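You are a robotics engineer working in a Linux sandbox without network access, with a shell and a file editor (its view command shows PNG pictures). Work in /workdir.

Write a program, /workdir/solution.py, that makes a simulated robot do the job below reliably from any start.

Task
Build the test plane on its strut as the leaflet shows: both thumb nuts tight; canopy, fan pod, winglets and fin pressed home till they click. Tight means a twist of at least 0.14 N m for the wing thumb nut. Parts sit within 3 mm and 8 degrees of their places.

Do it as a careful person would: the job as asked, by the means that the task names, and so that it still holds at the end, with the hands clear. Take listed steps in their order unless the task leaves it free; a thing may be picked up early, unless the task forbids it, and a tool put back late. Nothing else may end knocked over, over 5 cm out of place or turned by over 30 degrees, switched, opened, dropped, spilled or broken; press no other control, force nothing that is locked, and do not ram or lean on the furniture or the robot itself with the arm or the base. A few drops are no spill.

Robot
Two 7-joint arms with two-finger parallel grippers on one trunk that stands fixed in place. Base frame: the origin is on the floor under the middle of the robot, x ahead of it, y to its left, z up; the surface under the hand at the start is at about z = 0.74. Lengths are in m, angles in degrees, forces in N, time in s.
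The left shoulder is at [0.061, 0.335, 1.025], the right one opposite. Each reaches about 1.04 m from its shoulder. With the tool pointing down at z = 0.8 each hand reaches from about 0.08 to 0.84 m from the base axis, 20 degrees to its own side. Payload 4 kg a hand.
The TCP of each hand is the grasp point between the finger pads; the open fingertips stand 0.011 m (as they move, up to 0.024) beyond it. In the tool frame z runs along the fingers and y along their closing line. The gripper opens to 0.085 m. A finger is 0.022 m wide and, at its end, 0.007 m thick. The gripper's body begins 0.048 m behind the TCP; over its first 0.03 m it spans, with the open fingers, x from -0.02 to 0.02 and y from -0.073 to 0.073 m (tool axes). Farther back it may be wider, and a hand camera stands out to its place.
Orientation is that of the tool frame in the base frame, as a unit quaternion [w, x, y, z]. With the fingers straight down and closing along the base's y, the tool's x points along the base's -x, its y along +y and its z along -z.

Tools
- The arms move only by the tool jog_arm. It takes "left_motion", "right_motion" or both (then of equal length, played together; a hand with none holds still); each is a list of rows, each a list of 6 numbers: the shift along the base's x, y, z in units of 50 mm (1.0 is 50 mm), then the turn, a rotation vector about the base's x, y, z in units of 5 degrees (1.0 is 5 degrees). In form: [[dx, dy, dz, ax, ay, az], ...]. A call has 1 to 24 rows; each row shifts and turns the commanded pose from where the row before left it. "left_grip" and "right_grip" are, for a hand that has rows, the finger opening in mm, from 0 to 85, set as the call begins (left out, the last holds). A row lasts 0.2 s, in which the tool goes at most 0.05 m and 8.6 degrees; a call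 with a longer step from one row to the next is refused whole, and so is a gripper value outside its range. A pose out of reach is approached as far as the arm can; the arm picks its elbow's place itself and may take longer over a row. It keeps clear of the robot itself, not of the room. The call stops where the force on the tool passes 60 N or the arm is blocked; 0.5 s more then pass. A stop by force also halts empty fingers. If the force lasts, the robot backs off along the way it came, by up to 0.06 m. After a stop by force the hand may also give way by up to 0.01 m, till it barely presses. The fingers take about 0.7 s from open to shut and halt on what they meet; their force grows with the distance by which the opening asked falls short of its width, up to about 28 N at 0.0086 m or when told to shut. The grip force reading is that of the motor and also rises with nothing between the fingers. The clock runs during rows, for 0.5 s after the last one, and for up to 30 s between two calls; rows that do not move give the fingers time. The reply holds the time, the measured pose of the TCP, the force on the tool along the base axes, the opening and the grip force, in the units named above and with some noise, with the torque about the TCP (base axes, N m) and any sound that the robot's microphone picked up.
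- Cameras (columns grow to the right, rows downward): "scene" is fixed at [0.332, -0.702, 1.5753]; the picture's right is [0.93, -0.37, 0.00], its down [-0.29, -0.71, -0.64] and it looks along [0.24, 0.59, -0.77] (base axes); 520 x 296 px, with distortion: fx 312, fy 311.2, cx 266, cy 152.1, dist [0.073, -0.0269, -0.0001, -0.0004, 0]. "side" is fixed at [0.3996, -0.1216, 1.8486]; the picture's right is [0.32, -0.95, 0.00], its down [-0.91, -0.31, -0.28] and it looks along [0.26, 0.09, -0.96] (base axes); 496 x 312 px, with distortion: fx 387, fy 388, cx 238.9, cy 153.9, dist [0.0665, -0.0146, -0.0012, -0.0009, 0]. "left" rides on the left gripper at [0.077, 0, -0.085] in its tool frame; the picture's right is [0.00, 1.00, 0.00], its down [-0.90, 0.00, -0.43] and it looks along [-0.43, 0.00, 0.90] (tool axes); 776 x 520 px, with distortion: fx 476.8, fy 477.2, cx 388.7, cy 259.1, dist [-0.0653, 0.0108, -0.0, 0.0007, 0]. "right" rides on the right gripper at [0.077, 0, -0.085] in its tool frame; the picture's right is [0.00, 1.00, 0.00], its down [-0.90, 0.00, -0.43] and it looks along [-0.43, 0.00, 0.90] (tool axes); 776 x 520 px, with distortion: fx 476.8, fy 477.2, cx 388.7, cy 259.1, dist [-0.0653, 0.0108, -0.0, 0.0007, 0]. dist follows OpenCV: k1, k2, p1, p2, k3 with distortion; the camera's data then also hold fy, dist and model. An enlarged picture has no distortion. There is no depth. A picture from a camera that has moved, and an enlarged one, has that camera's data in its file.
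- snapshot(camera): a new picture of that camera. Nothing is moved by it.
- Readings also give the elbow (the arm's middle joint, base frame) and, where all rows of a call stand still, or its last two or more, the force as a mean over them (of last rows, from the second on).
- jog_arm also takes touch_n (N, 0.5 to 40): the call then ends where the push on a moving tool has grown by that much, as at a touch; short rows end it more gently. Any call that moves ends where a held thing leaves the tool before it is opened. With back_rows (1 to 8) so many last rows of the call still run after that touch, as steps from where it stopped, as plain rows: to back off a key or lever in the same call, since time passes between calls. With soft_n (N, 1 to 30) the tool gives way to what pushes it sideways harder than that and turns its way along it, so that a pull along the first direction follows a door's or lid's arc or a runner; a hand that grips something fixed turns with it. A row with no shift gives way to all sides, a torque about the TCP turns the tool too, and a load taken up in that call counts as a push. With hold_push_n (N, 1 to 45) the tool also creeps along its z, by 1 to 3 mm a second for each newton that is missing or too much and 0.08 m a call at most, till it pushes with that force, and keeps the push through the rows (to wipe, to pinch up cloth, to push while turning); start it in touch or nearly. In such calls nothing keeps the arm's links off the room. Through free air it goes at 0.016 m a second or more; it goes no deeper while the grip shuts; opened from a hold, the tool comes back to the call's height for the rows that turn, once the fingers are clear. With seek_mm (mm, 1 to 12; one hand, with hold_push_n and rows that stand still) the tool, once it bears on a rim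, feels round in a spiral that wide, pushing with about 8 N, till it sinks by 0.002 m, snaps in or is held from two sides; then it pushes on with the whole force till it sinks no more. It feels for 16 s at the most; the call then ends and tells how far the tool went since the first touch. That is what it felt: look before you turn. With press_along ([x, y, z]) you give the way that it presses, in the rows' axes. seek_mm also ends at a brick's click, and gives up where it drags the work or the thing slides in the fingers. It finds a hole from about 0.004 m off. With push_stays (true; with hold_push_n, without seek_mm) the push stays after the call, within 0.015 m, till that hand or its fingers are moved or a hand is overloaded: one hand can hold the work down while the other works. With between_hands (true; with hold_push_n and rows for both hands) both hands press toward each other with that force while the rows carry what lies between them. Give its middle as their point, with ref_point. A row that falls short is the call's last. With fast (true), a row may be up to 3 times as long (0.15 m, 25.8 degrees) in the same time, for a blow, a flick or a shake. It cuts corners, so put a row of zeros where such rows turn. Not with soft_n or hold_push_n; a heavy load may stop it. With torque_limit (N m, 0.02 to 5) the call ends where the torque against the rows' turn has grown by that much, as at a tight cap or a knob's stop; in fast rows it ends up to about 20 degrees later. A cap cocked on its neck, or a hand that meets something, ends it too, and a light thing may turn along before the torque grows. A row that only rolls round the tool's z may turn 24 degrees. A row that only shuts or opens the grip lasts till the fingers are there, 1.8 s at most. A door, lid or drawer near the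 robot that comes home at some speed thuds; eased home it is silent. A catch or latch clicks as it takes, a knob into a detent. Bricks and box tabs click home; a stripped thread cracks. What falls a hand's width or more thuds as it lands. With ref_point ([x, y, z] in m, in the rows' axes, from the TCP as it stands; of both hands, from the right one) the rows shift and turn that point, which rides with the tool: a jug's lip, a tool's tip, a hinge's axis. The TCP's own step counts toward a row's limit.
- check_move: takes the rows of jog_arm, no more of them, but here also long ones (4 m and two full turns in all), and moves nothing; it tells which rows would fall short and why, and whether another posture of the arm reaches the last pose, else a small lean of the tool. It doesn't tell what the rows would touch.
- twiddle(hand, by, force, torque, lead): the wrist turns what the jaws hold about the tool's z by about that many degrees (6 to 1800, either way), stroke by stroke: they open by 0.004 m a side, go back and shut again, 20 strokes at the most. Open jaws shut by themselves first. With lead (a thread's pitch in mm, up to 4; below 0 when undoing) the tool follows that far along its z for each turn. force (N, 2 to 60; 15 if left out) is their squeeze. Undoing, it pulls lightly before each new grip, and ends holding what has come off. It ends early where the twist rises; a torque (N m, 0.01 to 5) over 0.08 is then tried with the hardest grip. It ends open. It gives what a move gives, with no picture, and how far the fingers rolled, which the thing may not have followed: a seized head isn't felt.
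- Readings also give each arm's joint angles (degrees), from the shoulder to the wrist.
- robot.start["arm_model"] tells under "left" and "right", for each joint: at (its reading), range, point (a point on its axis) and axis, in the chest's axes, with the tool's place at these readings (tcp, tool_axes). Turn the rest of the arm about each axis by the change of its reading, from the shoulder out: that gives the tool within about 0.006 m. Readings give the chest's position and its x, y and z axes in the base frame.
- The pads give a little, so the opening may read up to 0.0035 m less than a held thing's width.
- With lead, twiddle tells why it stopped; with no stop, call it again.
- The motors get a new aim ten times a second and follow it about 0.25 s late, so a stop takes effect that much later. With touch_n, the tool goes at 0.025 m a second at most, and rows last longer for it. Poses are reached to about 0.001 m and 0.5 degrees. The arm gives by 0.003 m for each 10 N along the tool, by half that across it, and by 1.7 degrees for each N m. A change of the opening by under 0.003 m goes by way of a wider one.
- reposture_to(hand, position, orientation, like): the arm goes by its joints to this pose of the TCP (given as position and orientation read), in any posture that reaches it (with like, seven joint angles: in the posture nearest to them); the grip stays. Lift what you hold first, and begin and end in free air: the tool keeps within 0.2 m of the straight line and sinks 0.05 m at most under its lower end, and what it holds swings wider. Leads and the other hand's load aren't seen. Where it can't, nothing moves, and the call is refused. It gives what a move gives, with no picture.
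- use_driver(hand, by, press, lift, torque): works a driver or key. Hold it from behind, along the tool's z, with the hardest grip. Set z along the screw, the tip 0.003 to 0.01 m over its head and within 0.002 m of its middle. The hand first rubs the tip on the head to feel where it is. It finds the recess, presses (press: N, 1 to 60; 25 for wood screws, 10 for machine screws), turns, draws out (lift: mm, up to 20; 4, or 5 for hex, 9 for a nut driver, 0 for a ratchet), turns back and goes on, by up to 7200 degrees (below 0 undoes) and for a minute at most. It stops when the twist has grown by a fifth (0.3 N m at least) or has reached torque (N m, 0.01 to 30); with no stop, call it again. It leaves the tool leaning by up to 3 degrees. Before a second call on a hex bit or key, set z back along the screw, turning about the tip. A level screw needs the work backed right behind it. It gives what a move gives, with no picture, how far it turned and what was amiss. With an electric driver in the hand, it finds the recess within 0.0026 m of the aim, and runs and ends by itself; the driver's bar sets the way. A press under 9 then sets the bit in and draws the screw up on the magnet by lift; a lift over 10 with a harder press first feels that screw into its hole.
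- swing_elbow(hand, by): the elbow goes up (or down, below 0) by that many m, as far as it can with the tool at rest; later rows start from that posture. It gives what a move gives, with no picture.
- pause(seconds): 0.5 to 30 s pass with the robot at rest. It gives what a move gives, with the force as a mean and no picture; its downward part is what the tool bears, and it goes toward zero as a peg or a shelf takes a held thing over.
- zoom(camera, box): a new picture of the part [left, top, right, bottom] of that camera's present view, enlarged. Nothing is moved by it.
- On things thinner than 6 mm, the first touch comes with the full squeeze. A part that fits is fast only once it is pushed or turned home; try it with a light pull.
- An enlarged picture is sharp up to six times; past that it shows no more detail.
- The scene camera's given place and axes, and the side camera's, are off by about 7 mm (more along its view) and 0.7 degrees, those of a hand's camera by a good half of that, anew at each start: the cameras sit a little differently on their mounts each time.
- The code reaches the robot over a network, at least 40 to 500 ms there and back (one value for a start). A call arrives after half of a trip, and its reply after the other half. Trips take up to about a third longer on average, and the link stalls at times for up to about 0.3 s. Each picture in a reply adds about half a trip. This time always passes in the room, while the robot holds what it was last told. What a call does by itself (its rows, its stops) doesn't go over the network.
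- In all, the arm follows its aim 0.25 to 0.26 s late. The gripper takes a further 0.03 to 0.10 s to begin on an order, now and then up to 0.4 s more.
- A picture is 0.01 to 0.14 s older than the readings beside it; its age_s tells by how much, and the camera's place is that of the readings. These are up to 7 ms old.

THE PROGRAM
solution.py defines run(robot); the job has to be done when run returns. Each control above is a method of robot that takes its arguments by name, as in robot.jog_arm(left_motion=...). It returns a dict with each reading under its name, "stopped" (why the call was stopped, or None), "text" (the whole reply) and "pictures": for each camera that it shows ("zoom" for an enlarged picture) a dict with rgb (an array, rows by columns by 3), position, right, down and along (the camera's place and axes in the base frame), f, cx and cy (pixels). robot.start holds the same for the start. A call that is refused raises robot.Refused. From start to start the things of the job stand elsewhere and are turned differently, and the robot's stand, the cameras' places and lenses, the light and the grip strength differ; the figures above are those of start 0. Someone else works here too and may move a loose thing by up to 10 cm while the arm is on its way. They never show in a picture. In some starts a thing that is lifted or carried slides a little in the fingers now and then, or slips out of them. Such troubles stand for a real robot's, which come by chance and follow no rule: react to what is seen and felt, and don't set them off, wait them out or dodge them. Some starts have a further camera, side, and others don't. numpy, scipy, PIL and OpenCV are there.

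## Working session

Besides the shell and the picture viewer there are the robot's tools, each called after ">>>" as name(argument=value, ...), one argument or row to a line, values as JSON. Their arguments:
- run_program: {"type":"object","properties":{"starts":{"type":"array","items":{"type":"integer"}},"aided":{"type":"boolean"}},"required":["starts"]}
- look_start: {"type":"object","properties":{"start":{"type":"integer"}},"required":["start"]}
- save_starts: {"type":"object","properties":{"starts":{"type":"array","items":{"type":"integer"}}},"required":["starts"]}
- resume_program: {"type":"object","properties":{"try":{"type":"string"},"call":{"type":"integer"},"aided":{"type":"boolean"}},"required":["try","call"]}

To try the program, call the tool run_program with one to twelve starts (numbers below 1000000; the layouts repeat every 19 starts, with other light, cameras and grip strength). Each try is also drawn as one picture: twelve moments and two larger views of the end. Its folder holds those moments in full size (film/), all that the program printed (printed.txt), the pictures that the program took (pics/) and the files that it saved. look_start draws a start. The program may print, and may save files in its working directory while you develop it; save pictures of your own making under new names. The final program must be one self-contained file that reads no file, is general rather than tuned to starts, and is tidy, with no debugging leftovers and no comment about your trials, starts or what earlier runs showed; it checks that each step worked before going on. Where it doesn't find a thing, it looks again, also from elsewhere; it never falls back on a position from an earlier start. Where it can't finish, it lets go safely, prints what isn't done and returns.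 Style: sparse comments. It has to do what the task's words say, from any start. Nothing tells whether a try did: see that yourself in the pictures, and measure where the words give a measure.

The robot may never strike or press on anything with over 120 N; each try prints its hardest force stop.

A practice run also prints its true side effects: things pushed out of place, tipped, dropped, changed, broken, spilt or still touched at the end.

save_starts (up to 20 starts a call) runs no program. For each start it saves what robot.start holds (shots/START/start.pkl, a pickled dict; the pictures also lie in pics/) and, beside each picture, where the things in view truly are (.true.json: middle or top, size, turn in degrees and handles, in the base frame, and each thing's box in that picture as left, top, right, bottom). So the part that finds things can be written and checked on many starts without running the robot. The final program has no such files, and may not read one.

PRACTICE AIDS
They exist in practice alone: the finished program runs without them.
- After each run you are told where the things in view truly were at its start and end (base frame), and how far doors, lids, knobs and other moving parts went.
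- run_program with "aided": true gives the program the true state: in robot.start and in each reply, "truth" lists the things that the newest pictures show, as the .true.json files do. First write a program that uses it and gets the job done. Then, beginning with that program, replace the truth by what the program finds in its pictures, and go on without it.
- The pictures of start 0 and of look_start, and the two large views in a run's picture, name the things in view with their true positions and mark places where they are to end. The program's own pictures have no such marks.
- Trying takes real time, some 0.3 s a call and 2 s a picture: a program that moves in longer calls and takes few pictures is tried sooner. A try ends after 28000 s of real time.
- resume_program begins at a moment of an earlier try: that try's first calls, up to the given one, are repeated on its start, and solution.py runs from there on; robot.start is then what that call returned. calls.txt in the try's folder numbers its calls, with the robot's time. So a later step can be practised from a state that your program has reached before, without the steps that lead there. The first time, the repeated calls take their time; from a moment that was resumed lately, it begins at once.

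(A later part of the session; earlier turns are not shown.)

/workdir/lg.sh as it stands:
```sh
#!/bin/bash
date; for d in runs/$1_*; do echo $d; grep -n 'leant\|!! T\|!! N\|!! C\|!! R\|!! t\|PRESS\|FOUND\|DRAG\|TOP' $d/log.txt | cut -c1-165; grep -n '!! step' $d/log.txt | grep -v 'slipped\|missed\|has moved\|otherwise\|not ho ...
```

>>> run_program(
  starts=[159,156,158,146,145,147,148,149,152,153],
  aided=true,
)

```text
start 159: the program ran to its end; ended at 922 s after 458 calls; force stops 0; side effects: none; picture: runs/052_start159/film.png
truly, at the start (base frame, m): nose weight middle [0.724, -0.563, 0.751], turned 15.0 degrees; flight battery middle [0.599, -0.507, 0.755], turned 41.0 degrees; receiver middle [0.527, -0.279, 0.755], turned 83.0 degrees; tail servo middle [0.713, -0.211, 0.755], turned -1.0 degrees; tail servo middle [0.706, -0.303, 0.755], turned 84.0 degrees; main wing middle [0.675, 0.155, 0.766], turned -90.0 degrees; tailplane middle [0.649, 0.258, 0.756], turned -93.0 degrees; aerial middle [0.765, -0.385, 0.776], turned -90.0 degrees; canopy middle [0.415, -0.043, 0.752], turned 137.0 degrees; fan pod middle [0.513, -0.529, 0.763], turned -102.0 degrees; tail fin middle [0.635, -0.387, 0.779], turned -90.0 degrees; wing thumb nut middle [0.561, -0.091, 0.746], turned -27.0 degrees; wing thumb nut middle [0.77, -0.17, 0.746], turned 55.0 degrees; winglet middle [0.68, -0.388, 0.77], turned -90.0 degrees; winglet middle [0.723, -0.388, 0.77], turned -90.0 degrees
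truly, at the end (base frame, m): nose weight middle [0.675, 0.017, 0.824], turned 90.0 degrees; flight battery middle [0.675, -0.017, 0.821], turned 90.0 degrees; receiver middle [0.675, -0.051, 0.821], turned 91.0 degrees; tail servo middle [0.675, -0.166, 0.82], turned -90.0 degrees; tail servo middle [0.675, -0.201, 0.82], turned -90.0 degrees; main wing middle [0.676, -0.109, 0.831], turned -90.0 degrees; tailplane middle [0.675, -0.29, 0.822], turned -90.0 degrees; aerial middle [0.675, -0.226, 0.838], turned -90.0 degrees; canopy middle [0.675, -0.017, 0.832], turned -90.0 degrees; fan pod middle [0.676, -0.107, 0.857], turned -90.0 degrees; tail fin middle [0.675, -0.292, 0.847], turned -90.0 degrees; wing thumb nut middle [0.637, -0.106, 0.835], turned 50.0 degrees; wing thumb nut middle [0.713, -0.106, 0.835], turned -42.0 degrees; winglet middle [0.535, -0.113, 0.843], turned -90.0 degrees; winglet middle [0.817, -0.112, 0.843], turned -90.0 degrees; leaflet middle [0.966, -0.119, 0.873], turned -91.0 degrees
The test plane is built.
sim time 921.5 calls 458 pictures 72 cpu 35

start 156: the program ran to its end; ended at 1453 s after 593 calls; force stops 0; side effects: none; picture: runs/052_start156/film.png
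truly, at the start (base frame, m): nose weight middle [0.446, -0.179, 0.751], turned 57.0 degrees; flight battery middle [0.49, -0.522, 0.755], turned 28.0 degrees; receiver middle [0.7, -0.283, 0.755], turned -97.0 degrees; tail servo middle [0.817, -0.436, 0.755], turned 69.0 degrees; tail servo middle [0.483, -0.239, 0.755], turned 88.0 degrees; main wing middle [0.625, 0.155, 0.766], turned -90.0 degrees; tailplane middle [0.674, 0.285, 0.742], turned -89.0 degrees; aerial middle [0.715, -0.385, 0.776], turned -90.0 degrees; canopy middle [0.44, 0.038, 0.752], turned -39.0 degrees; fan pod middle [0.523, -0.055, 0.763], turned -112.0 degrees; tail fin middle [0.585, -0.387, 0.779], turned -90.0 degrees; wing thumb nut middle [0.537, -0.124, 0.746], turned -143.0 degrees; wing thumb nut middle [0.714, -0.005, 0.746], turned 172.0 degrees; winglet middle [0.63, -0.388, 0.77], turned -90.0 degrees; winglet middle [0.673, -0.388, 0.77], turned -90.0 degrees
truly, at the end (base frame, m): nose weight middle [0.625, 0.017, 0.824], turned 90.0 degrees; flight battery middle [0.625, -0.017, 0.821], turned 90.0 degrees; receiver middle [0.625, -0.052, 0.821], turned 89.0 degrees; tail servo middle [0.625, -0.201, 0.82], turned -90.0 degrees; tail servo middle [0.625, -0.165, 0.82], turned -90.0 degrees; main wing middle [0.625, -0.11, 0.831], turned -90.0 degrees; tailplane middle [0.625, -0.289, 0.822], turned -90.0 degrees; aerial middle [0.625, -0.226, 0.838], turned -90.0 degrees; canopy middle [0.625, -0.017, 0.832], turned -90.0 degrees; fan pod middle [0.625, -0.108, 0.857], turned -90.0 degrees; tail fin middle [0.625, -0.292, 0.847], turned -90.0 degrees; wing thumb nut middle [0.587, -0.106, 0.835], turned -76.0 degrees; wing thumb nut middle [0.663, -0.106, 0.835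], turned 132.0 degrees; winglet middle [0.484, -0.114, 0.843], turned -90.0 degrees; winglet middle [0.766, -0.113, 0.843], turned -90.0 degrees; leaflet middle [0.879, -0.14, 0.873], turned -91.0 degrees
The test plane is built.
sim time 1452.0 calls 589 pictures 90 cpu 40

start 158: the program ran to its end; ended at 1200 s after 549 calls; force stops 0; side effects: none; picture: runs/052_start158/film.png
truly, at the start (base frame, m): nose weight middle [0.402, -0.315, 0.751], turned 10.0 degrees; flight battery middle [0.525, -0.148, 0.755], turned 48.0 degrees; receiver middle [0.675, -0.426, 0.755], turned 171.0 degrees; tail servo middle [0.513, -0.315, 0.755], turned 91.0 degrees; tail servo middle [0.709, -0.56, 0.755], turned -45.0 degrees; main wing middle [0.508, 0.074, 0.752], turned -164.0 degrees; tailplane middle [0.632, 0.334, 0.742], turned -103.0 degrees; aerial middle [0.765, -0.335, 0.776], turned -90.0 degrees; canopy middle [0.559, -0.233, 0.752], turned -176.0 degrees; fan pod middle [0.52, -0.397, 0.763], turned -130.0 degrees; tail fin middle [0.635, -0.337, 0.779], turned -90.0 degrees; wing thumb nut middle [0.596, -0.122, 0.746], turned -11.0 degrees; wing thumb nut middle [0.778, -0.253, 0.746], turned 36.0 degrees; winglet middle [0.68, -0.338, 0.77], turned -90.0 degrees; winglet middle [0.723, -0.338, 0.77], turned -90.0 degrees; leaflet middle [0.882, 0.036, 0.873], turned -92.0 degrees
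truly, at the end (base frame, m): nose weight middle [0.675, 0.067, 0.824], turned 90.0 degrees; flight battery middle [0.675, 0.033, 0.821], turned 90.0 degrees; receiver middle [0.675, -0.001, 0.821], turned 89.0 degrees; tail servo middle [0.675, -0.115, 0.82], turned -90.0 degrees; tail servo middle [0.675, -0.152, 0.82], turned -89.0 degrees; main wing middle [0.675, -0.059, 0.831], turned -90.0 degrees; tailplane middle [0.675, -0.24, 0.822], turned -90.0 degrees; aerial middle [0.675, -0.177, 0.838], turned -90.0 degrees; canopy middle [0.675, 0.033, 0.832], turned -90.0 degrees; fan pod middle [0.675, -0.057, 0.857], turned -89.0 degrees; tail fin middle [0.675, -0.242, 0.847], turned -90.0 degrees; wing thumb nut middle [0.637, -0.056, 0.835], turned -64.0 degrees; wing thumb nut middle [0.713, -0.056, 0.835], turned 23.0 degrees; winglet middle [0.816, -0.063, 0.843], turned -90.0 degrees; winglet middle [0.534, -0.062, 0.843], turned -90.0 degrees; leaflet middle [0.882, 0.036, 0.873], turned -92.0 degrees
The test plane is built.
sim time 1200.2 calls 549 pictures 92 cpu 55

start 146: the program ran to its end; ended at 983 s after 455 calls; force stops 0; side effects: none; picture: runs/052_start146/film.png
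truly, at the start (base frame, m): nose weight middle [0.681, -0.236, 0.751], turned 41.0 degrees; flight battery middle [0.685, -0.414, 0.755], turned 36.0 degrees; receiver middle [0.488, -0.432, 0.755], turned -127.0 degrees; tail servo middle [0.77, -0.09, 0.755], turned 22.0 degrees; tail servo middle [0.816, -0.404, 0.755], turned 132.0 degrees; main wing middle [0.625, 0.205, 0.766], turned -90.0 degrees; tailplane middle [0.712, 0.318, 0.742], turned -115.0 degrees; aerial middle [0.715, -0.335, 0.776], turned -90.0 degrees; canopy middle [0.524, 0.044, 0.752], turned -23.0 degrees; fan pod middle [0.444, -0.307, 0.763], turned -147.0 degrees; tail fin middle [0.585, -0.337, 0.779], turned -90.0 degrees; wing thumb nut middle [0.537, -0.039, 0.746], turned 20.0 degrees; wing thumb nut middle [0.411, 0.018, 0.746], turned -180.0 degrees; winglet middle [0.63, -0.338, 0.77], turned -90.0 degrees; winglet middle [0.673, -0.338, 0.77], turned -90.0 degrees
truly, at the end (base frame, m): nose weight middle [0.625, 0.066, 0.824], turned 90.0 degrees; flight battery middle [0.625, 0.033, 0.821], turned 90.0 degrees; receiver middle [0.625, -0.001, 0.821], turned -89.0 degrees; tail servo middle [0.625, -0.116, 0.82], turned -90.0 degrees; tail servo middle [0.625, -0.151, 0.82], turned -90.0 degrees; main wing middle [0.625, -0.059, 0.831], turned -90.0 degrees; tailplane middle [0.625, -0.24, 0.822], turned -90.0 degrees; aerial middle [0.625, -0.177, 0.838], turned -90.0 degrees; canopy middle [0.625, 0.033, 0.832], turned -90.0 degrees; fan pod middle [0.626, -0.057, 0.857], turned -90.0 degrees; tail fin middle [0.625, -0.242, 0.847], turned -90.0 degrees; wing thumb nut middle [0.587, -0.056, 0.835], turned 87.0 degrees; wing thumb nut middle [0.663, -0.056,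 0.835], turned -126.0 degrees; winglet middle [0.484, -0.062, 0.843], turned -90.0 degrees; winglet middle [0.767, -0.063, 0.843], turned -90.0 degrees; leaflet middle [0.908, -0.075, 0.873], turned -92.0 degrees
The test plane is built.
sim time 982.4 calls 455 pictures 72 cpu 37

start 145: the program ran to its end; ended at 869 s after 406 calls; force stops 0; side effects: none; picture: runs/052_start145/film.png
truly, at the start (base frame, m): nose weight middle [0.751, 0.014, 0.751], turned -135.0 degrees; flight battery middle [0.72, -0.385, 0.755], turned 9.0 degrees; receiver middle [0.512, -0.333, 0.755], turned -108.0 degrees; tail servo middle [0.407, -0.144, 0.755], turned 21.0 degrees; tail servo middle [0.57, -0.125, 0.755], turned 44.0 degrees; main wing middle [0.552, 0.099, 0.752], turned -144.0 degrees; tailplane middle [0.734, 0.435, 0.754], turned -90.0 degrees; aerial middle [0.765, -0.185, 0.776], turned -90.0 degrees; canopy middle [0.6, 0.513, 0.752], turned -168.0 degrees; fan pod middle [0.472, -0.22, 0.763], turned -55.0 degrees; tail fin middle [0.635, -0.187, 0.779], turned -90.0 degrees; wing thumb nut middle [0.605, -0.279, 0.746], turned -73.0 degrees; wing thumb nut middle [0.565, -0.075, 0.746], turned -157.0 degrees; winglet middle [0.68, -0.189, 0.77], turned -90.0 degrees; winglet middle [0.723, -0.189, 0.77], turned -90.0 degrees
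truly, at the end (base frame, m): nose weight middle [0.675, 0.217, 0.824], turned -90.0 degrees; flight battery middle [0.675, 0.183, 0.821], turned 90.0 degrees; receiver middle [0.675, 0.149, 0.821], turned -90.0 degrees; tail servo middle [0.675, -0.002, 0.82], turned -90.0 degrees; tail servo middle [0.675, 0.034, 0.82], turned -90.0 degrees; main wing middle [0.675, 0.09, 0.831], turned -90.0 degrees; tailplane middle [0.675, -0.09, 0.822], turned -90.0 degrees; aerial middle [0.675, -0.027, 0.838], turned -91.0 degrees; canopy middle [0.675, 0.183, 0.832], turned -90.0 degrees; fan pod middle [0.675, 0.092, 0.857], turned -90.0 degrees; tail fin middle [0.675, -0.092, 0.847], turned -90.0 degrees; wing thumb nut middle [0.713, 0.094, 0.835], turned 33.0 degrees; wing thumb nut middle [0.637, 0.094, 0.835], turned -107.0 degrees; winglet middle [0.816, 0.086, 0.843], turned -90.0 degrees; winglet middle [0.534, 0.086, 0.843], turned -90.0 degrees; leaflet middle [0.954, 0.08, 0.873], turned -90.0 degrees
The test plane is built.
sim time 868.6 calls 406 pictures 66 cpu 27

start 147: the program ran to its end; ended at 1190 s after 542 calls; force stops 0; side effects: none; picture: runs/052_start147/film.png
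truly, at the start (base frame, m): nose weight middle [0.394, -0.085, 0.751], turned 179.0 degrees; flight battery middle [0.655, -0.162, 0.755], turned -84.0 degrees; receiver middle [0.558, -0.177, 0.755], turned 93.0 degrees; tail servo middle [0.763, -0.244, 0.755], turned -36.0 degrees; tail servo middle [0.43, -0.482, 0.755], turned -143.0 degrees; main wing middle [0.563, 0.274, 0.765], turned 81.0 degrees; tailplane middle [0.608, 0.409, 0.742], turned -67.0 degrees; aerial middle [0.715, -0.285, 0.776], turned -90.0 degrees; canopy middle [0.478, -0.015, 0.752], turned 171.0 degrees; fan pod middle [0.774, -0.32, 0.763], turned 33.0 degrees; tail fin middle [0.585, -0.287, 0.779], turned -90.0 degrees; wing thumb nut middle [0.762, -0.12, 0.746], turned -95.0 degrees; wing thumb nut middle [0.526, -0.095, 0.746], turned 71.0 degrees; winglet middle [0.63, -0.288, 0.77], turned -90.0 degrees; winglet middle [0.673, -0.288, 0.77], turned -90.0 degrees
truly, at the end (base frame, m): nose weight middle [0.625, 0.117, 0.824], turned -90.0 degrees; flight battery middle [0.625, 0.083, 0.821], turned -90.0 degrees; receiver middle [0.625, 0.049, 0.821], turned 90.0 degrees; tail servo middle [0.625, -0.101, 0.82], turned -90.0 degrees; tail servo middle [0.625, -0.065, 0.82], turned -90.0 degrees; main wing middle [0.625, -0.009, 0.831], turned -90.0 degrees; tailplane middle [0.625, -0.19, 0.822], turned -90.0 degrees; aerial middle [0.625, -0.126, 0.838], turned -90.0 degrees; canopy middle [0.625, 0.083, 0.832], turned -90.0 degrees; fan pod middle [0.625, -0.007, 0.857], turned -90.0 degrees; tail fin middle [0.625, -0.192, 0.847], turned -90.0 degrees; wing thumb nut middle [0.663, -0.006, 0.835], turned -102.0 degrees; wing thumb nut middle [0.587, -0.006,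 0.835], turned 143.0 degrees; winglet middle [0.484, -0.013, 0.843], turned -90.0 degrees; winglet middle [0.766, -0.012, 0.843], turned -90.0 degrees; leaflet middle [0.911, -0.01, 0.873], turned -91.0 degrees
The test plane is built.
sim time 1189.9 calls 542 pictures 88 cpu 54

start 148: the program ran to its end; ended at 1017 s after 457 calls; force stops 0; side effects: none; picture: runs/052_start148/film.png
truly, at the start (base frame, m): nose weight middle [0.403, -0.192, 0.751], turned 30.0 degrees; flight battery middle [0.51, -0.335, 0.755], turned 130.0 degrees; receiver middle [0.758, -0.185, 0.755], turned -28.0 degrees; tail servo middle [0.845, -0.356, 0.755], turned 91.0 degrees; tail servo middle [0.505, -0.427, 0.755], turned -2.0 degrees; main wing middle [0.675, 0.255, 0.766], turned -90.0 degrees; tailplane middle [0.757, 0.344, 0.751], turned -110.0 degrees; aerial middle [0.765, -0.285, 0.776], turned -90.0 degrees; canopy middle [0.522, -0.157, 0.752], turned 116.0 degrees; fan pod middle [0.833, -0.435, 0.763], turned 73.0 degrees; tail fin middle [0.635, -0.287, 0.779], turned -90.0 degrees; wing thumb nut middle [0.899, -0.269, 0.746], turned 164.0 degrees; wing thumb nut middle [0.721, -0.136, 0.746], turned 117.0 degrees; winglet middle [0.68, -0.289, 0.77], turned -90.0 degrees; winglet middle [0.723, -0.289, 0.77], turned -90.0 degrees
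truly, at the end (base frame, m): nose weight middle [0.675, 0.117, 0.824], turned 90.0 degrees; flight battery middle [0.675, 0.082, 0.821], turned -90.0 degrees; receiver middle [0.675, 0.049, 0.821], turned 90.0 degrees; tail servo middle [0.675, -0.102, 0.82], turned -90.0 degrees; tail servo middle [0.675, -0.066, 0.82], turned -90.0 degrees; main wing middle [0.675, -0.01, 0.831], turned -90.0 degrees; tailplane middle [0.675, -0.19, 0.822], turned -90.0 degrees; aerial middle [0.675, -0.127, 0.838], turned -90.0 degrees; canopy middle [0.675, 0.083, 0.832], turned -90.0 degrees; fan pod middle [0.675, -0.008, 0.857], turned -90.0 degrees; tail fin middle [0.675, -0.192, 0.847], turned -90.0 degrees; wing thumb nut middle [0.713, -0.006, 0.835], turned 151.0 degrees; wing thumb nut middle [0.637, -0.006, 0.835], turned -176.0 degrees; winglet middle [0.816, -0.013, 0.843], turned -90.0 degrees; winglet middle [0.534, -0.013, 0.843], turned -90.0 degrees; leaflet middle [0.96, 0.016, 0.873], turned -92.0 degrees
The test plane is built.
sim time 1016.4 calls 457 pictures 75 cpu 36

start 149: the program ran to its end; ended at 1107 s after 529 calls; force stops 0; side effects: none; picture: runs/052_start149/film.png
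truly, at the start (base frame, m): nose weight middle [0.611, -0.345, 0.751], turned 109.0 degrees; flight battery middle [0.673, -0.382, 0.755], turned -29.0 degrees; receiver middle [0.428, -0.286, 0.755], turned 159.0 degrees; tail servo middle [0.604, -0.454, 0.755], turned 58.0 degrees; tail servo middle [0.708, -0.133, 0.755], turned 145.0 degrees; main wing middle [0.675, 0.255, 0.766], turned -90.0 degrees; tailplane middle [0.576, 0.375, 0.742], turned -61.0 degrees; aerial middle [0.765, -0.285, 0.776], turned -90.0 degrees; canopy middle [0.552, 0.151, 0.752], turned -135.0 degrees; fan pod middle [0.767, -0.02, 0.763], turned 30.0 degrees; tail fin middle [0.635, -0.287, 0.779], turned -90.0 degrees; wing thumb nut middle [0.513, 0.024, 0.746], turned 171.0 degrees; wing thumb nut middle [0.52, -0.173, 0.746], turned 0.0 degrees; winglet middle [0.68, -0.288, 0.77], turned -90.0 degrees; winglet middle [0.723, -0.288, 0.77], turned -90.0 degrees
truly, at the end (base frame, m): nose weight middle [0.675, 0.117, 0.824], turned 90.0 degrees; flight battery middle [0.675, 0.083, 0.821], turned -90.0 degrees; receiver middle [0.675, 0.049, 0.821], turned -90.0 degrees; tail servo middle [0.675, -0.065, 0.82], turned -90.0 degrees; tail servo middle [0.675, -0.102, 0.82], turned -89.0 degrees; main wing middle [0.675, -0.009, 0.831], turned -90.0 degrees; tailplane middle [0.675, -0.189, 0.822], turned -90.0 degrees; aerial middle [0.675, -0.127, 0.838], turned -89.0 degrees; canopy middle [0.675, 0.083, 0.832], turned -90.0 degrees; fan pod middle [0.675, -0.007, 0.857], turned -90.0 degrees; tail fin middle [0.675, -0.192, 0.847], turned -90.0 degrees; wing thumb nut middle [0.713, -0.006, 0.835], turned -160.0 degrees; wing thumb nut middle [0.637, -0.006,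 0.835], turned 66.0 degrees; winglet middle [0.816, -0.012, 0.843], turned -89.0 degrees; winglet middle [0.534, -0.013, 0.843], turned -90.0 degrees; leaflet middle [0.946, 0.03, 0.873], turned -91.0 degrees
solution.py:2325: UserWarning: Gimbal lock detected. Setting third angle to zero since it is not possible to uniquely determine all angles.
  self.shift(choice[0], place, choice[1])
The test plane is built.
sim time 1107.0 calls 529 pictures 82 cpu 45

start 152: the program ran to its end; ended at 1171 s after 547 calls; force stops 0; side effects: none; picture: runs/052_start152/film.png
truly, at the start (base frame, m): nose weight middle [0.581, -0.482, 0.751], turned 27.0 degrees; flight battery middle [0.765, -0.431, 0.755], turned -153.0 degrees; receiver middle [0.858, -0.317, 0.755], turned -164.0 degrees; tail servo middle [0.728, -0.216, 0.755], turned 81.0 degrees; tail servo middle [0.529, -0.205, 0.755], turned -107.0 degrees; main wing middle [0.518, 0.138, 0.752], turned -100.0 degrees; tailplane middle [0.559, 0.302, 0.742], turned -66.0 degrees; aerial middle [0.765, -0.285, 0.776], turned -90.0 degrees; canopy middle [0.795, 0.069, 0.752], turned -122.0 degrees; fan pod middle [0.726, -0.135, 0.763], turned 46.0 degrees; tail fin middle [0.635, -0.287, 0.779], turned -90.0 degrees; wing thumb nut middle [0.589, 0.039, 0.746], turned 68.0 degrees; wing thumb nut middle [0.566, -0.365, 0.746], turned -115.0 degrees; winglet middle [0.68, -0.289, 0.77], turned -90.0 degrees; winglet middle [0.723, -0.289, 0.77], turned -90.0 degrees
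truly, at the end (base frame, m): nose weight middle [0.675, 0.117, 0.824], turned 90.0 degrees; flight battery middle [0.675, 0.083, 0.821], turned -90.0 degrees; receiver middle [0.675, 0.049, 0.821], turned -90.0 degrees; tail servo middle [0.675, -0.102, 0.82], turned -90.0 degrees; tail servo middle [0.675, -0.066, 0.82], turned -90.0 degrees; main wing middle [0.676, -0.01, 0.831], turned -90.0 degrees; tailplane middle [0.675, -0.19, 0.822], turned -90.0 degrees; aerial middle [0.675, -0.127, 0.838], turned -90.0 degrees; canopy middle [0.675, 0.083, 0.832], turned -90.0 degrees; fan pod middle [0.676, -0.008, 0.857], turned -90.0 degrees; tail fin middle [0.675, -0.192, 0.847], turned -90.0 degrees; wing thumb nut middle [0.713, -0.006, 0.835], turned 121.0 degrees; wing thumb nut middle [0.637, -0.006, 0.835], turned -42.0 degrees; winglet middle [0.817, -0.013, 0.843], turned -90.0 degrees; winglet middle [0.535, -0.014, 0.843], turned -90.0 degrees; leaflet middle [0.963, -0.045, 0.873], turned -89.0 degrees
The test plane is built.
sim time 1171.1 calls 547 pictures 85 cpu 44

start 153: the program ran to its end; ended at 1144 s after 485 calls; force stops 0; side effects: none; picture: runs/052_start153/film.png
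truly, at the start (base frame, m): nose weight middle [0.53, -0.336, 0.751], turned 60.0 degrees; flight battery middle [0.462, -0.227, 0.755], turned -44.0 degrees; receiver middle [0.716, -0.1, 0.755], turned -128.0 degrees; tail servo middle [0.603, -0.43, 0.755], turned -155.0 degrees; tail servo middle [0.554, -0.138, 0.755], turned -46.0 degrees; main wing middle [0.719, 0.249, 0.766], turned -84.0 degrees; tailplane middle [0.67, 0.387, 0.742], turned -82.0 degrees; aerial middle [0.765, -0.285, 0.776], turned -90.0 degrees; canopy middle [0.543, 0.079, 0.752], turned 126.0 degrees; fan pod middle [0.586, -0.055, 0.763], turned 32.0 degrees; tail fin middle [0.635, -0.287, 0.779], turned -90.0 degrees; wing thumb nut middle [0.76, -0.163, 0.746], turned 28.0 degrees; wing thumb nut middle [0.778, -0.031, 0.746], turned 43.0 degrees; winglet middle [0.68, -0.288, 0.77], turned -90.0 degrees; winglet middle [0.723, -0.288, 0.77], turned -90.0 degrees
truly, at the end (base frame, m): nose weight middle [0.675, 0.117, 0.824], turned 90.0 degrees; flight battery middle [0.675, 0.083, 0.821], turned -90.0 degrees; receiver middle [0.675, 0.049, 0.821], turned -91.0 degrees; tail servo middle [0.675, -0.101, 0.82], turned -90.0 degrees; tail servo middle [0.675, -0.065, 0.82], turned -90.0 degrees; main wing middle [0.675, -0.009, 0.831], turned -90.0 degrees; tailplane middle [0.675, -0.19, 0.822], turned -90.0 degrees; aerial middle [0.675, -0.126, 0.838], turned -90.0 degrees; canopy middle [0.675, 0.083, 0.832], turned -90.0 degrees; fan pod middle [0.675, -0.007, 0.857], turned -90.0 degrees; tail fin middle [0.675, -0.192, 0.847], turned -90.0 degrees; wing thumb nut middle [0.713, -0.006, 0.835], turned -16.0 degrees; wing thumb nut middle [0.637, -0.006, 0.835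], turned 101.0 degrees; winglet middle [0.816, -0.013, 0.843], turned -90.0 degrees; winglet middle [0.534, -0.013, 0.843], turned -90.0 degrees; leaflet middle [0.953, -0.057, 0.873], turned -95.0 degrees
solution.py:2325: UserWarning: Gimbal lock detected. Setting third angle to zero since it is not possible to uniquely determine all angles.
  self.shift(choice[0], place, choice[1])
The test plane is built.
sim time 1143.8 calls 485 pictures 75 cpu 38
```

```bash
cd /workdir && cp -r src old/src_052; ./lg.sh 052; grep -h "SITS" runs/052_*/log.txt | grep -v ", [0-4])$" | cut -c1-150
```

```text
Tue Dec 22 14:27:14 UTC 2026
runs/052_start145
runs/052_start146
78:!! TROUBLE the fingers missed the nose weight
96:== FOUND nose weight [ 666.9 -149.1  751. ] up [ 0. -0.  1.] tilt 0 score 0.62 alike 0.73 6.8s true ([0.667, -0.148, 0.751], 40.0, 0)
runs/052_start147
163:!! TROUBLE a part slipped out of the fingers
184:== FOUND receiver [498.3 126.8 752. ] up [-0. -1.  0.] tilt 90 score 0.86 alike 0.95 4.1s true ([0.498, 0.127, 0.752], 0.0, 90)
190:== TOP True [-0. -1.  0.] ([0.498, 0.127, 0.752], 0.0, 90)
202:!! TROUBLE the fingers missed the receiver
220:== FOUND receiver [405.  107.2 752.1] up [-0. -1.  0.] tilt 90 score 0.90 alike 0.96 3.5s true ([0.405, 0.107, 0.752], 0.0, 90)
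226:== TOP True [-0. -1.  0.] ([0.405, 0.107, 0.752], 0.0, 90)
470:!! TROUBLE a part slipped out of the fingers
488:== FOUND wing [427.   53.  751.2] up [-0. -0.  1.] tilt 0 score 0.63 alike 0.96 6.4s true ([0.427, 0.053, 0.752], 161.0, 0)
runs/052_start148
656:== FOUND fan pod [339.7  37.1 752.1] up [0.   0.9  0.44] tilt 64 score 0.88 alike 0.92 7.6s true ([0.339, 0.037, 0.751], -120.0, 65)
runs/052_start149
108:!! TROUBLE a part slipped out of the fingers
143:== FOUND battery [ 636.9 -517.1  754.6] up [-0. -0.  1.] tilt 0 score 0.81 alike 0.97 4.5s true ([0.636, -0.517, 0.755], -164.0, 180)
148:== TOP True [-0.  0. -1.] ([0.636, -0.517, 0.755], -164.0, 180)
691:!! TROUBLE the fan pod has moved
735:== FOUND fan pod [441.9 -57.1 753.1] up [-0.01  0.96  0.28] tilt 74 score 0.86 alike 0.93 6.3s true ([0.442, -0.057, 0.752], 52.0, 75)
runs/052_start152
106:!! TROUBLE a part slipped out of the fingers
124:== FOUND battery [ 763.8 -430.7  754.9] up [0. 0. 1.] tilt 0 score 0.80 alike 0.97 4.6s true ([0.763, -0.431, 0.755], -153.0, 0)
128:== TOP True [0. 0. 1.] ([0.763, -0.431, 0.755], -153.0, 0)
359:!! TROUBLE the fingers missed the tailplane
379:== FOUND tailplane [528.1 367.6 743. ] up [-0.  0.  1.] tilt 0 score 0.96 alike 0.96 3.4s true ([0.528, 0.367, 0.742], -66.0, 0)
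771:== PRESS
runs/052_start153
355:!! TROUBLE a part slipped out of the fingers
411:== FOUND fan pod [404.1 -33.8 760.5] up [-1.  0. -0.] tilt 90 score 0.75 alike 0.74 5.3s true ([0.404, -0.033, 0.76], 172.0, 90)
runs/052_start156
674:!! TROUBLE the fan pod has moved
716:== FOUND fan pod [ 401.3 -389.8  751.2] up [-0.   -0.9   0.43] tilt 64 score 0.84 alike 0.95 6.9s true ([0.4, -0.39, 0.751], 180.0, 65)
732:!! REFUSED reposture_to {'like': [-11.160031581013623, 29.36647450188677, 0.0, 128.29662080180503, 109.95669447859703, -71.08046359826898, -23.213591709461866], 
743:!! TROUBLE the right hand does not get there
757:!! REFUSED reposture_to {'like': [-10.193287862547576, 40.68812827940035, 0.0, 99.97114180633562, 136.1341629138741, -92.51832483689728, -28.99346706760565], 'ha
768:!! TROUBLE the right hand does not get there
781:!! REFUSED reposture_to {'like': [-25.736708248938065, 36.332047284443036, 0.0, 110.46582973508151, 124.48228467872919, -82.06112076246774, -29.87078308348984], 
792:!! TROUBLE the right hand does not get there
806:!! REFUSED reposture_to {'like': [-31.650592525239386, 26.172845786496485, 0.0, 137.51074406405516, 99.01849013837871, -66.53035749981403, -17.827524260070533], 
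864:== PRESS
744:!! step the right hand does not get there
769:!! step the right hand does not get there
793:!! step the right hand does not get there
runs/052_start158
79:!! TROUBLE the fingers missed the nose weight
97:== FOUND nose weight [ 451.2 -236.6  751.1] up [-0.  0.  1.] tilt 0 score 0.82 alike 0.88 4.3s true ([0.451, -0.237, 0.751], 12.0, 0)
229:!! TROUBLE the servo has moved
262:!! NOT IDENTIFIED servo [ 267.4 -134.5  752. ] up [0. 0. 1.] tilt 0 score 0.04 alike 0.19 4.6s true ([0.675, -0.115, 0.82], -90.0, 0)
279:== FOUND servo [ 709.4 -560.5  755.1] up [-0.  0.  1.] tilt 0 score 0.77 alike 0.67 2.9s true ([0.709, -0.56, 0.755], -45.0, 0)
471:!! TROUBLE a part slipped out of the fingers
498:!! NOT SITS thumb nut False ([0.596, -0.122, 0.746], -11.0, 0)
499:!! NOT DONE thumb nut
515:== FOUND thumb nut [ 725.7 -160.9  745.9] up [ 0.  0. -1.] tilt 180 score 0.82 alike 0.93 2.9s true ([0.726, -0.161, 0.746], 149.0, 180)
runs/052_start159
```

```bash
cd /workdir && diff -r src old/src_052 && cat src/*.py > solution.py && python3 unused.py; python3 -c "import ast;ast.parse(open('solution.py').read())" && wc solution.py && grep -n "^import\|^from" solution.py; grep -n "truth\|open(\|dbg\|imwrite\|pickle" solution.py; ls runs | tail -5
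```

```text
unused def run
Counter({110: 128, 120: 5})
['# ---------------------------------------------------------------- geometry', '# ------------------------------------------------- the kit, in mm, x forward', '# Only these marks tell the top of a brick from its bottom.', '# ---------------------------------------------------------------- the hand', '# ------------------------------------------------------------------ vision', '# Log ratios red/green and green/blue against the mat, with their spreads.', '# Glare makes yellow look as pale as wood.', '# ------------------------------------------------------------------ motion', "# Near a joint's limit the arm would swing its elbow out, heedless of the room.", '# Turning the tool drives the elbow outwards, where a wall may be; a halt on the way sets it upright again.', '# ------------------------------------------------------------------- scene', "# A wide thing may rise as steeply as the leaflet does; past the mat's ends there may be a wall.", '# An empty wooden pocket has the outline of its brick and nearly its colour.', '# ---------------------------------------------------------------- planning', "# The closing direction (degrees from the part's x) and its roll, the width, the middle of the grip, and a cost.", '# By how many degrees the closing line may be rolled and turned off a pinch when a part is only shifted.', '# What may point up as a fallen part is set down on its way to standing upright, and once it has come to rest.', '# Shifting a fallen part as it lies is the last resort, but comes first off the plane or after a miss.', '# ---------------------------------------------------------------- the job', '# Looking', '# Handling', '# Held by its edges, a plate settles along their wedge and turns in its own plane.',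 '# A part whose attitude is in doubt is first put where it can be seen better.']
  2387  16178 125375 solution.py
2:import collections
3:import copy
4:import functools
5:import itertools
7:import cv2
8:import numpy as np
9:from scipy.spatial import ConvexHull
10:from scipy.spatial.transform import Rotation
052_start152
052_start153
052_start156
052_start158
052_start159
```

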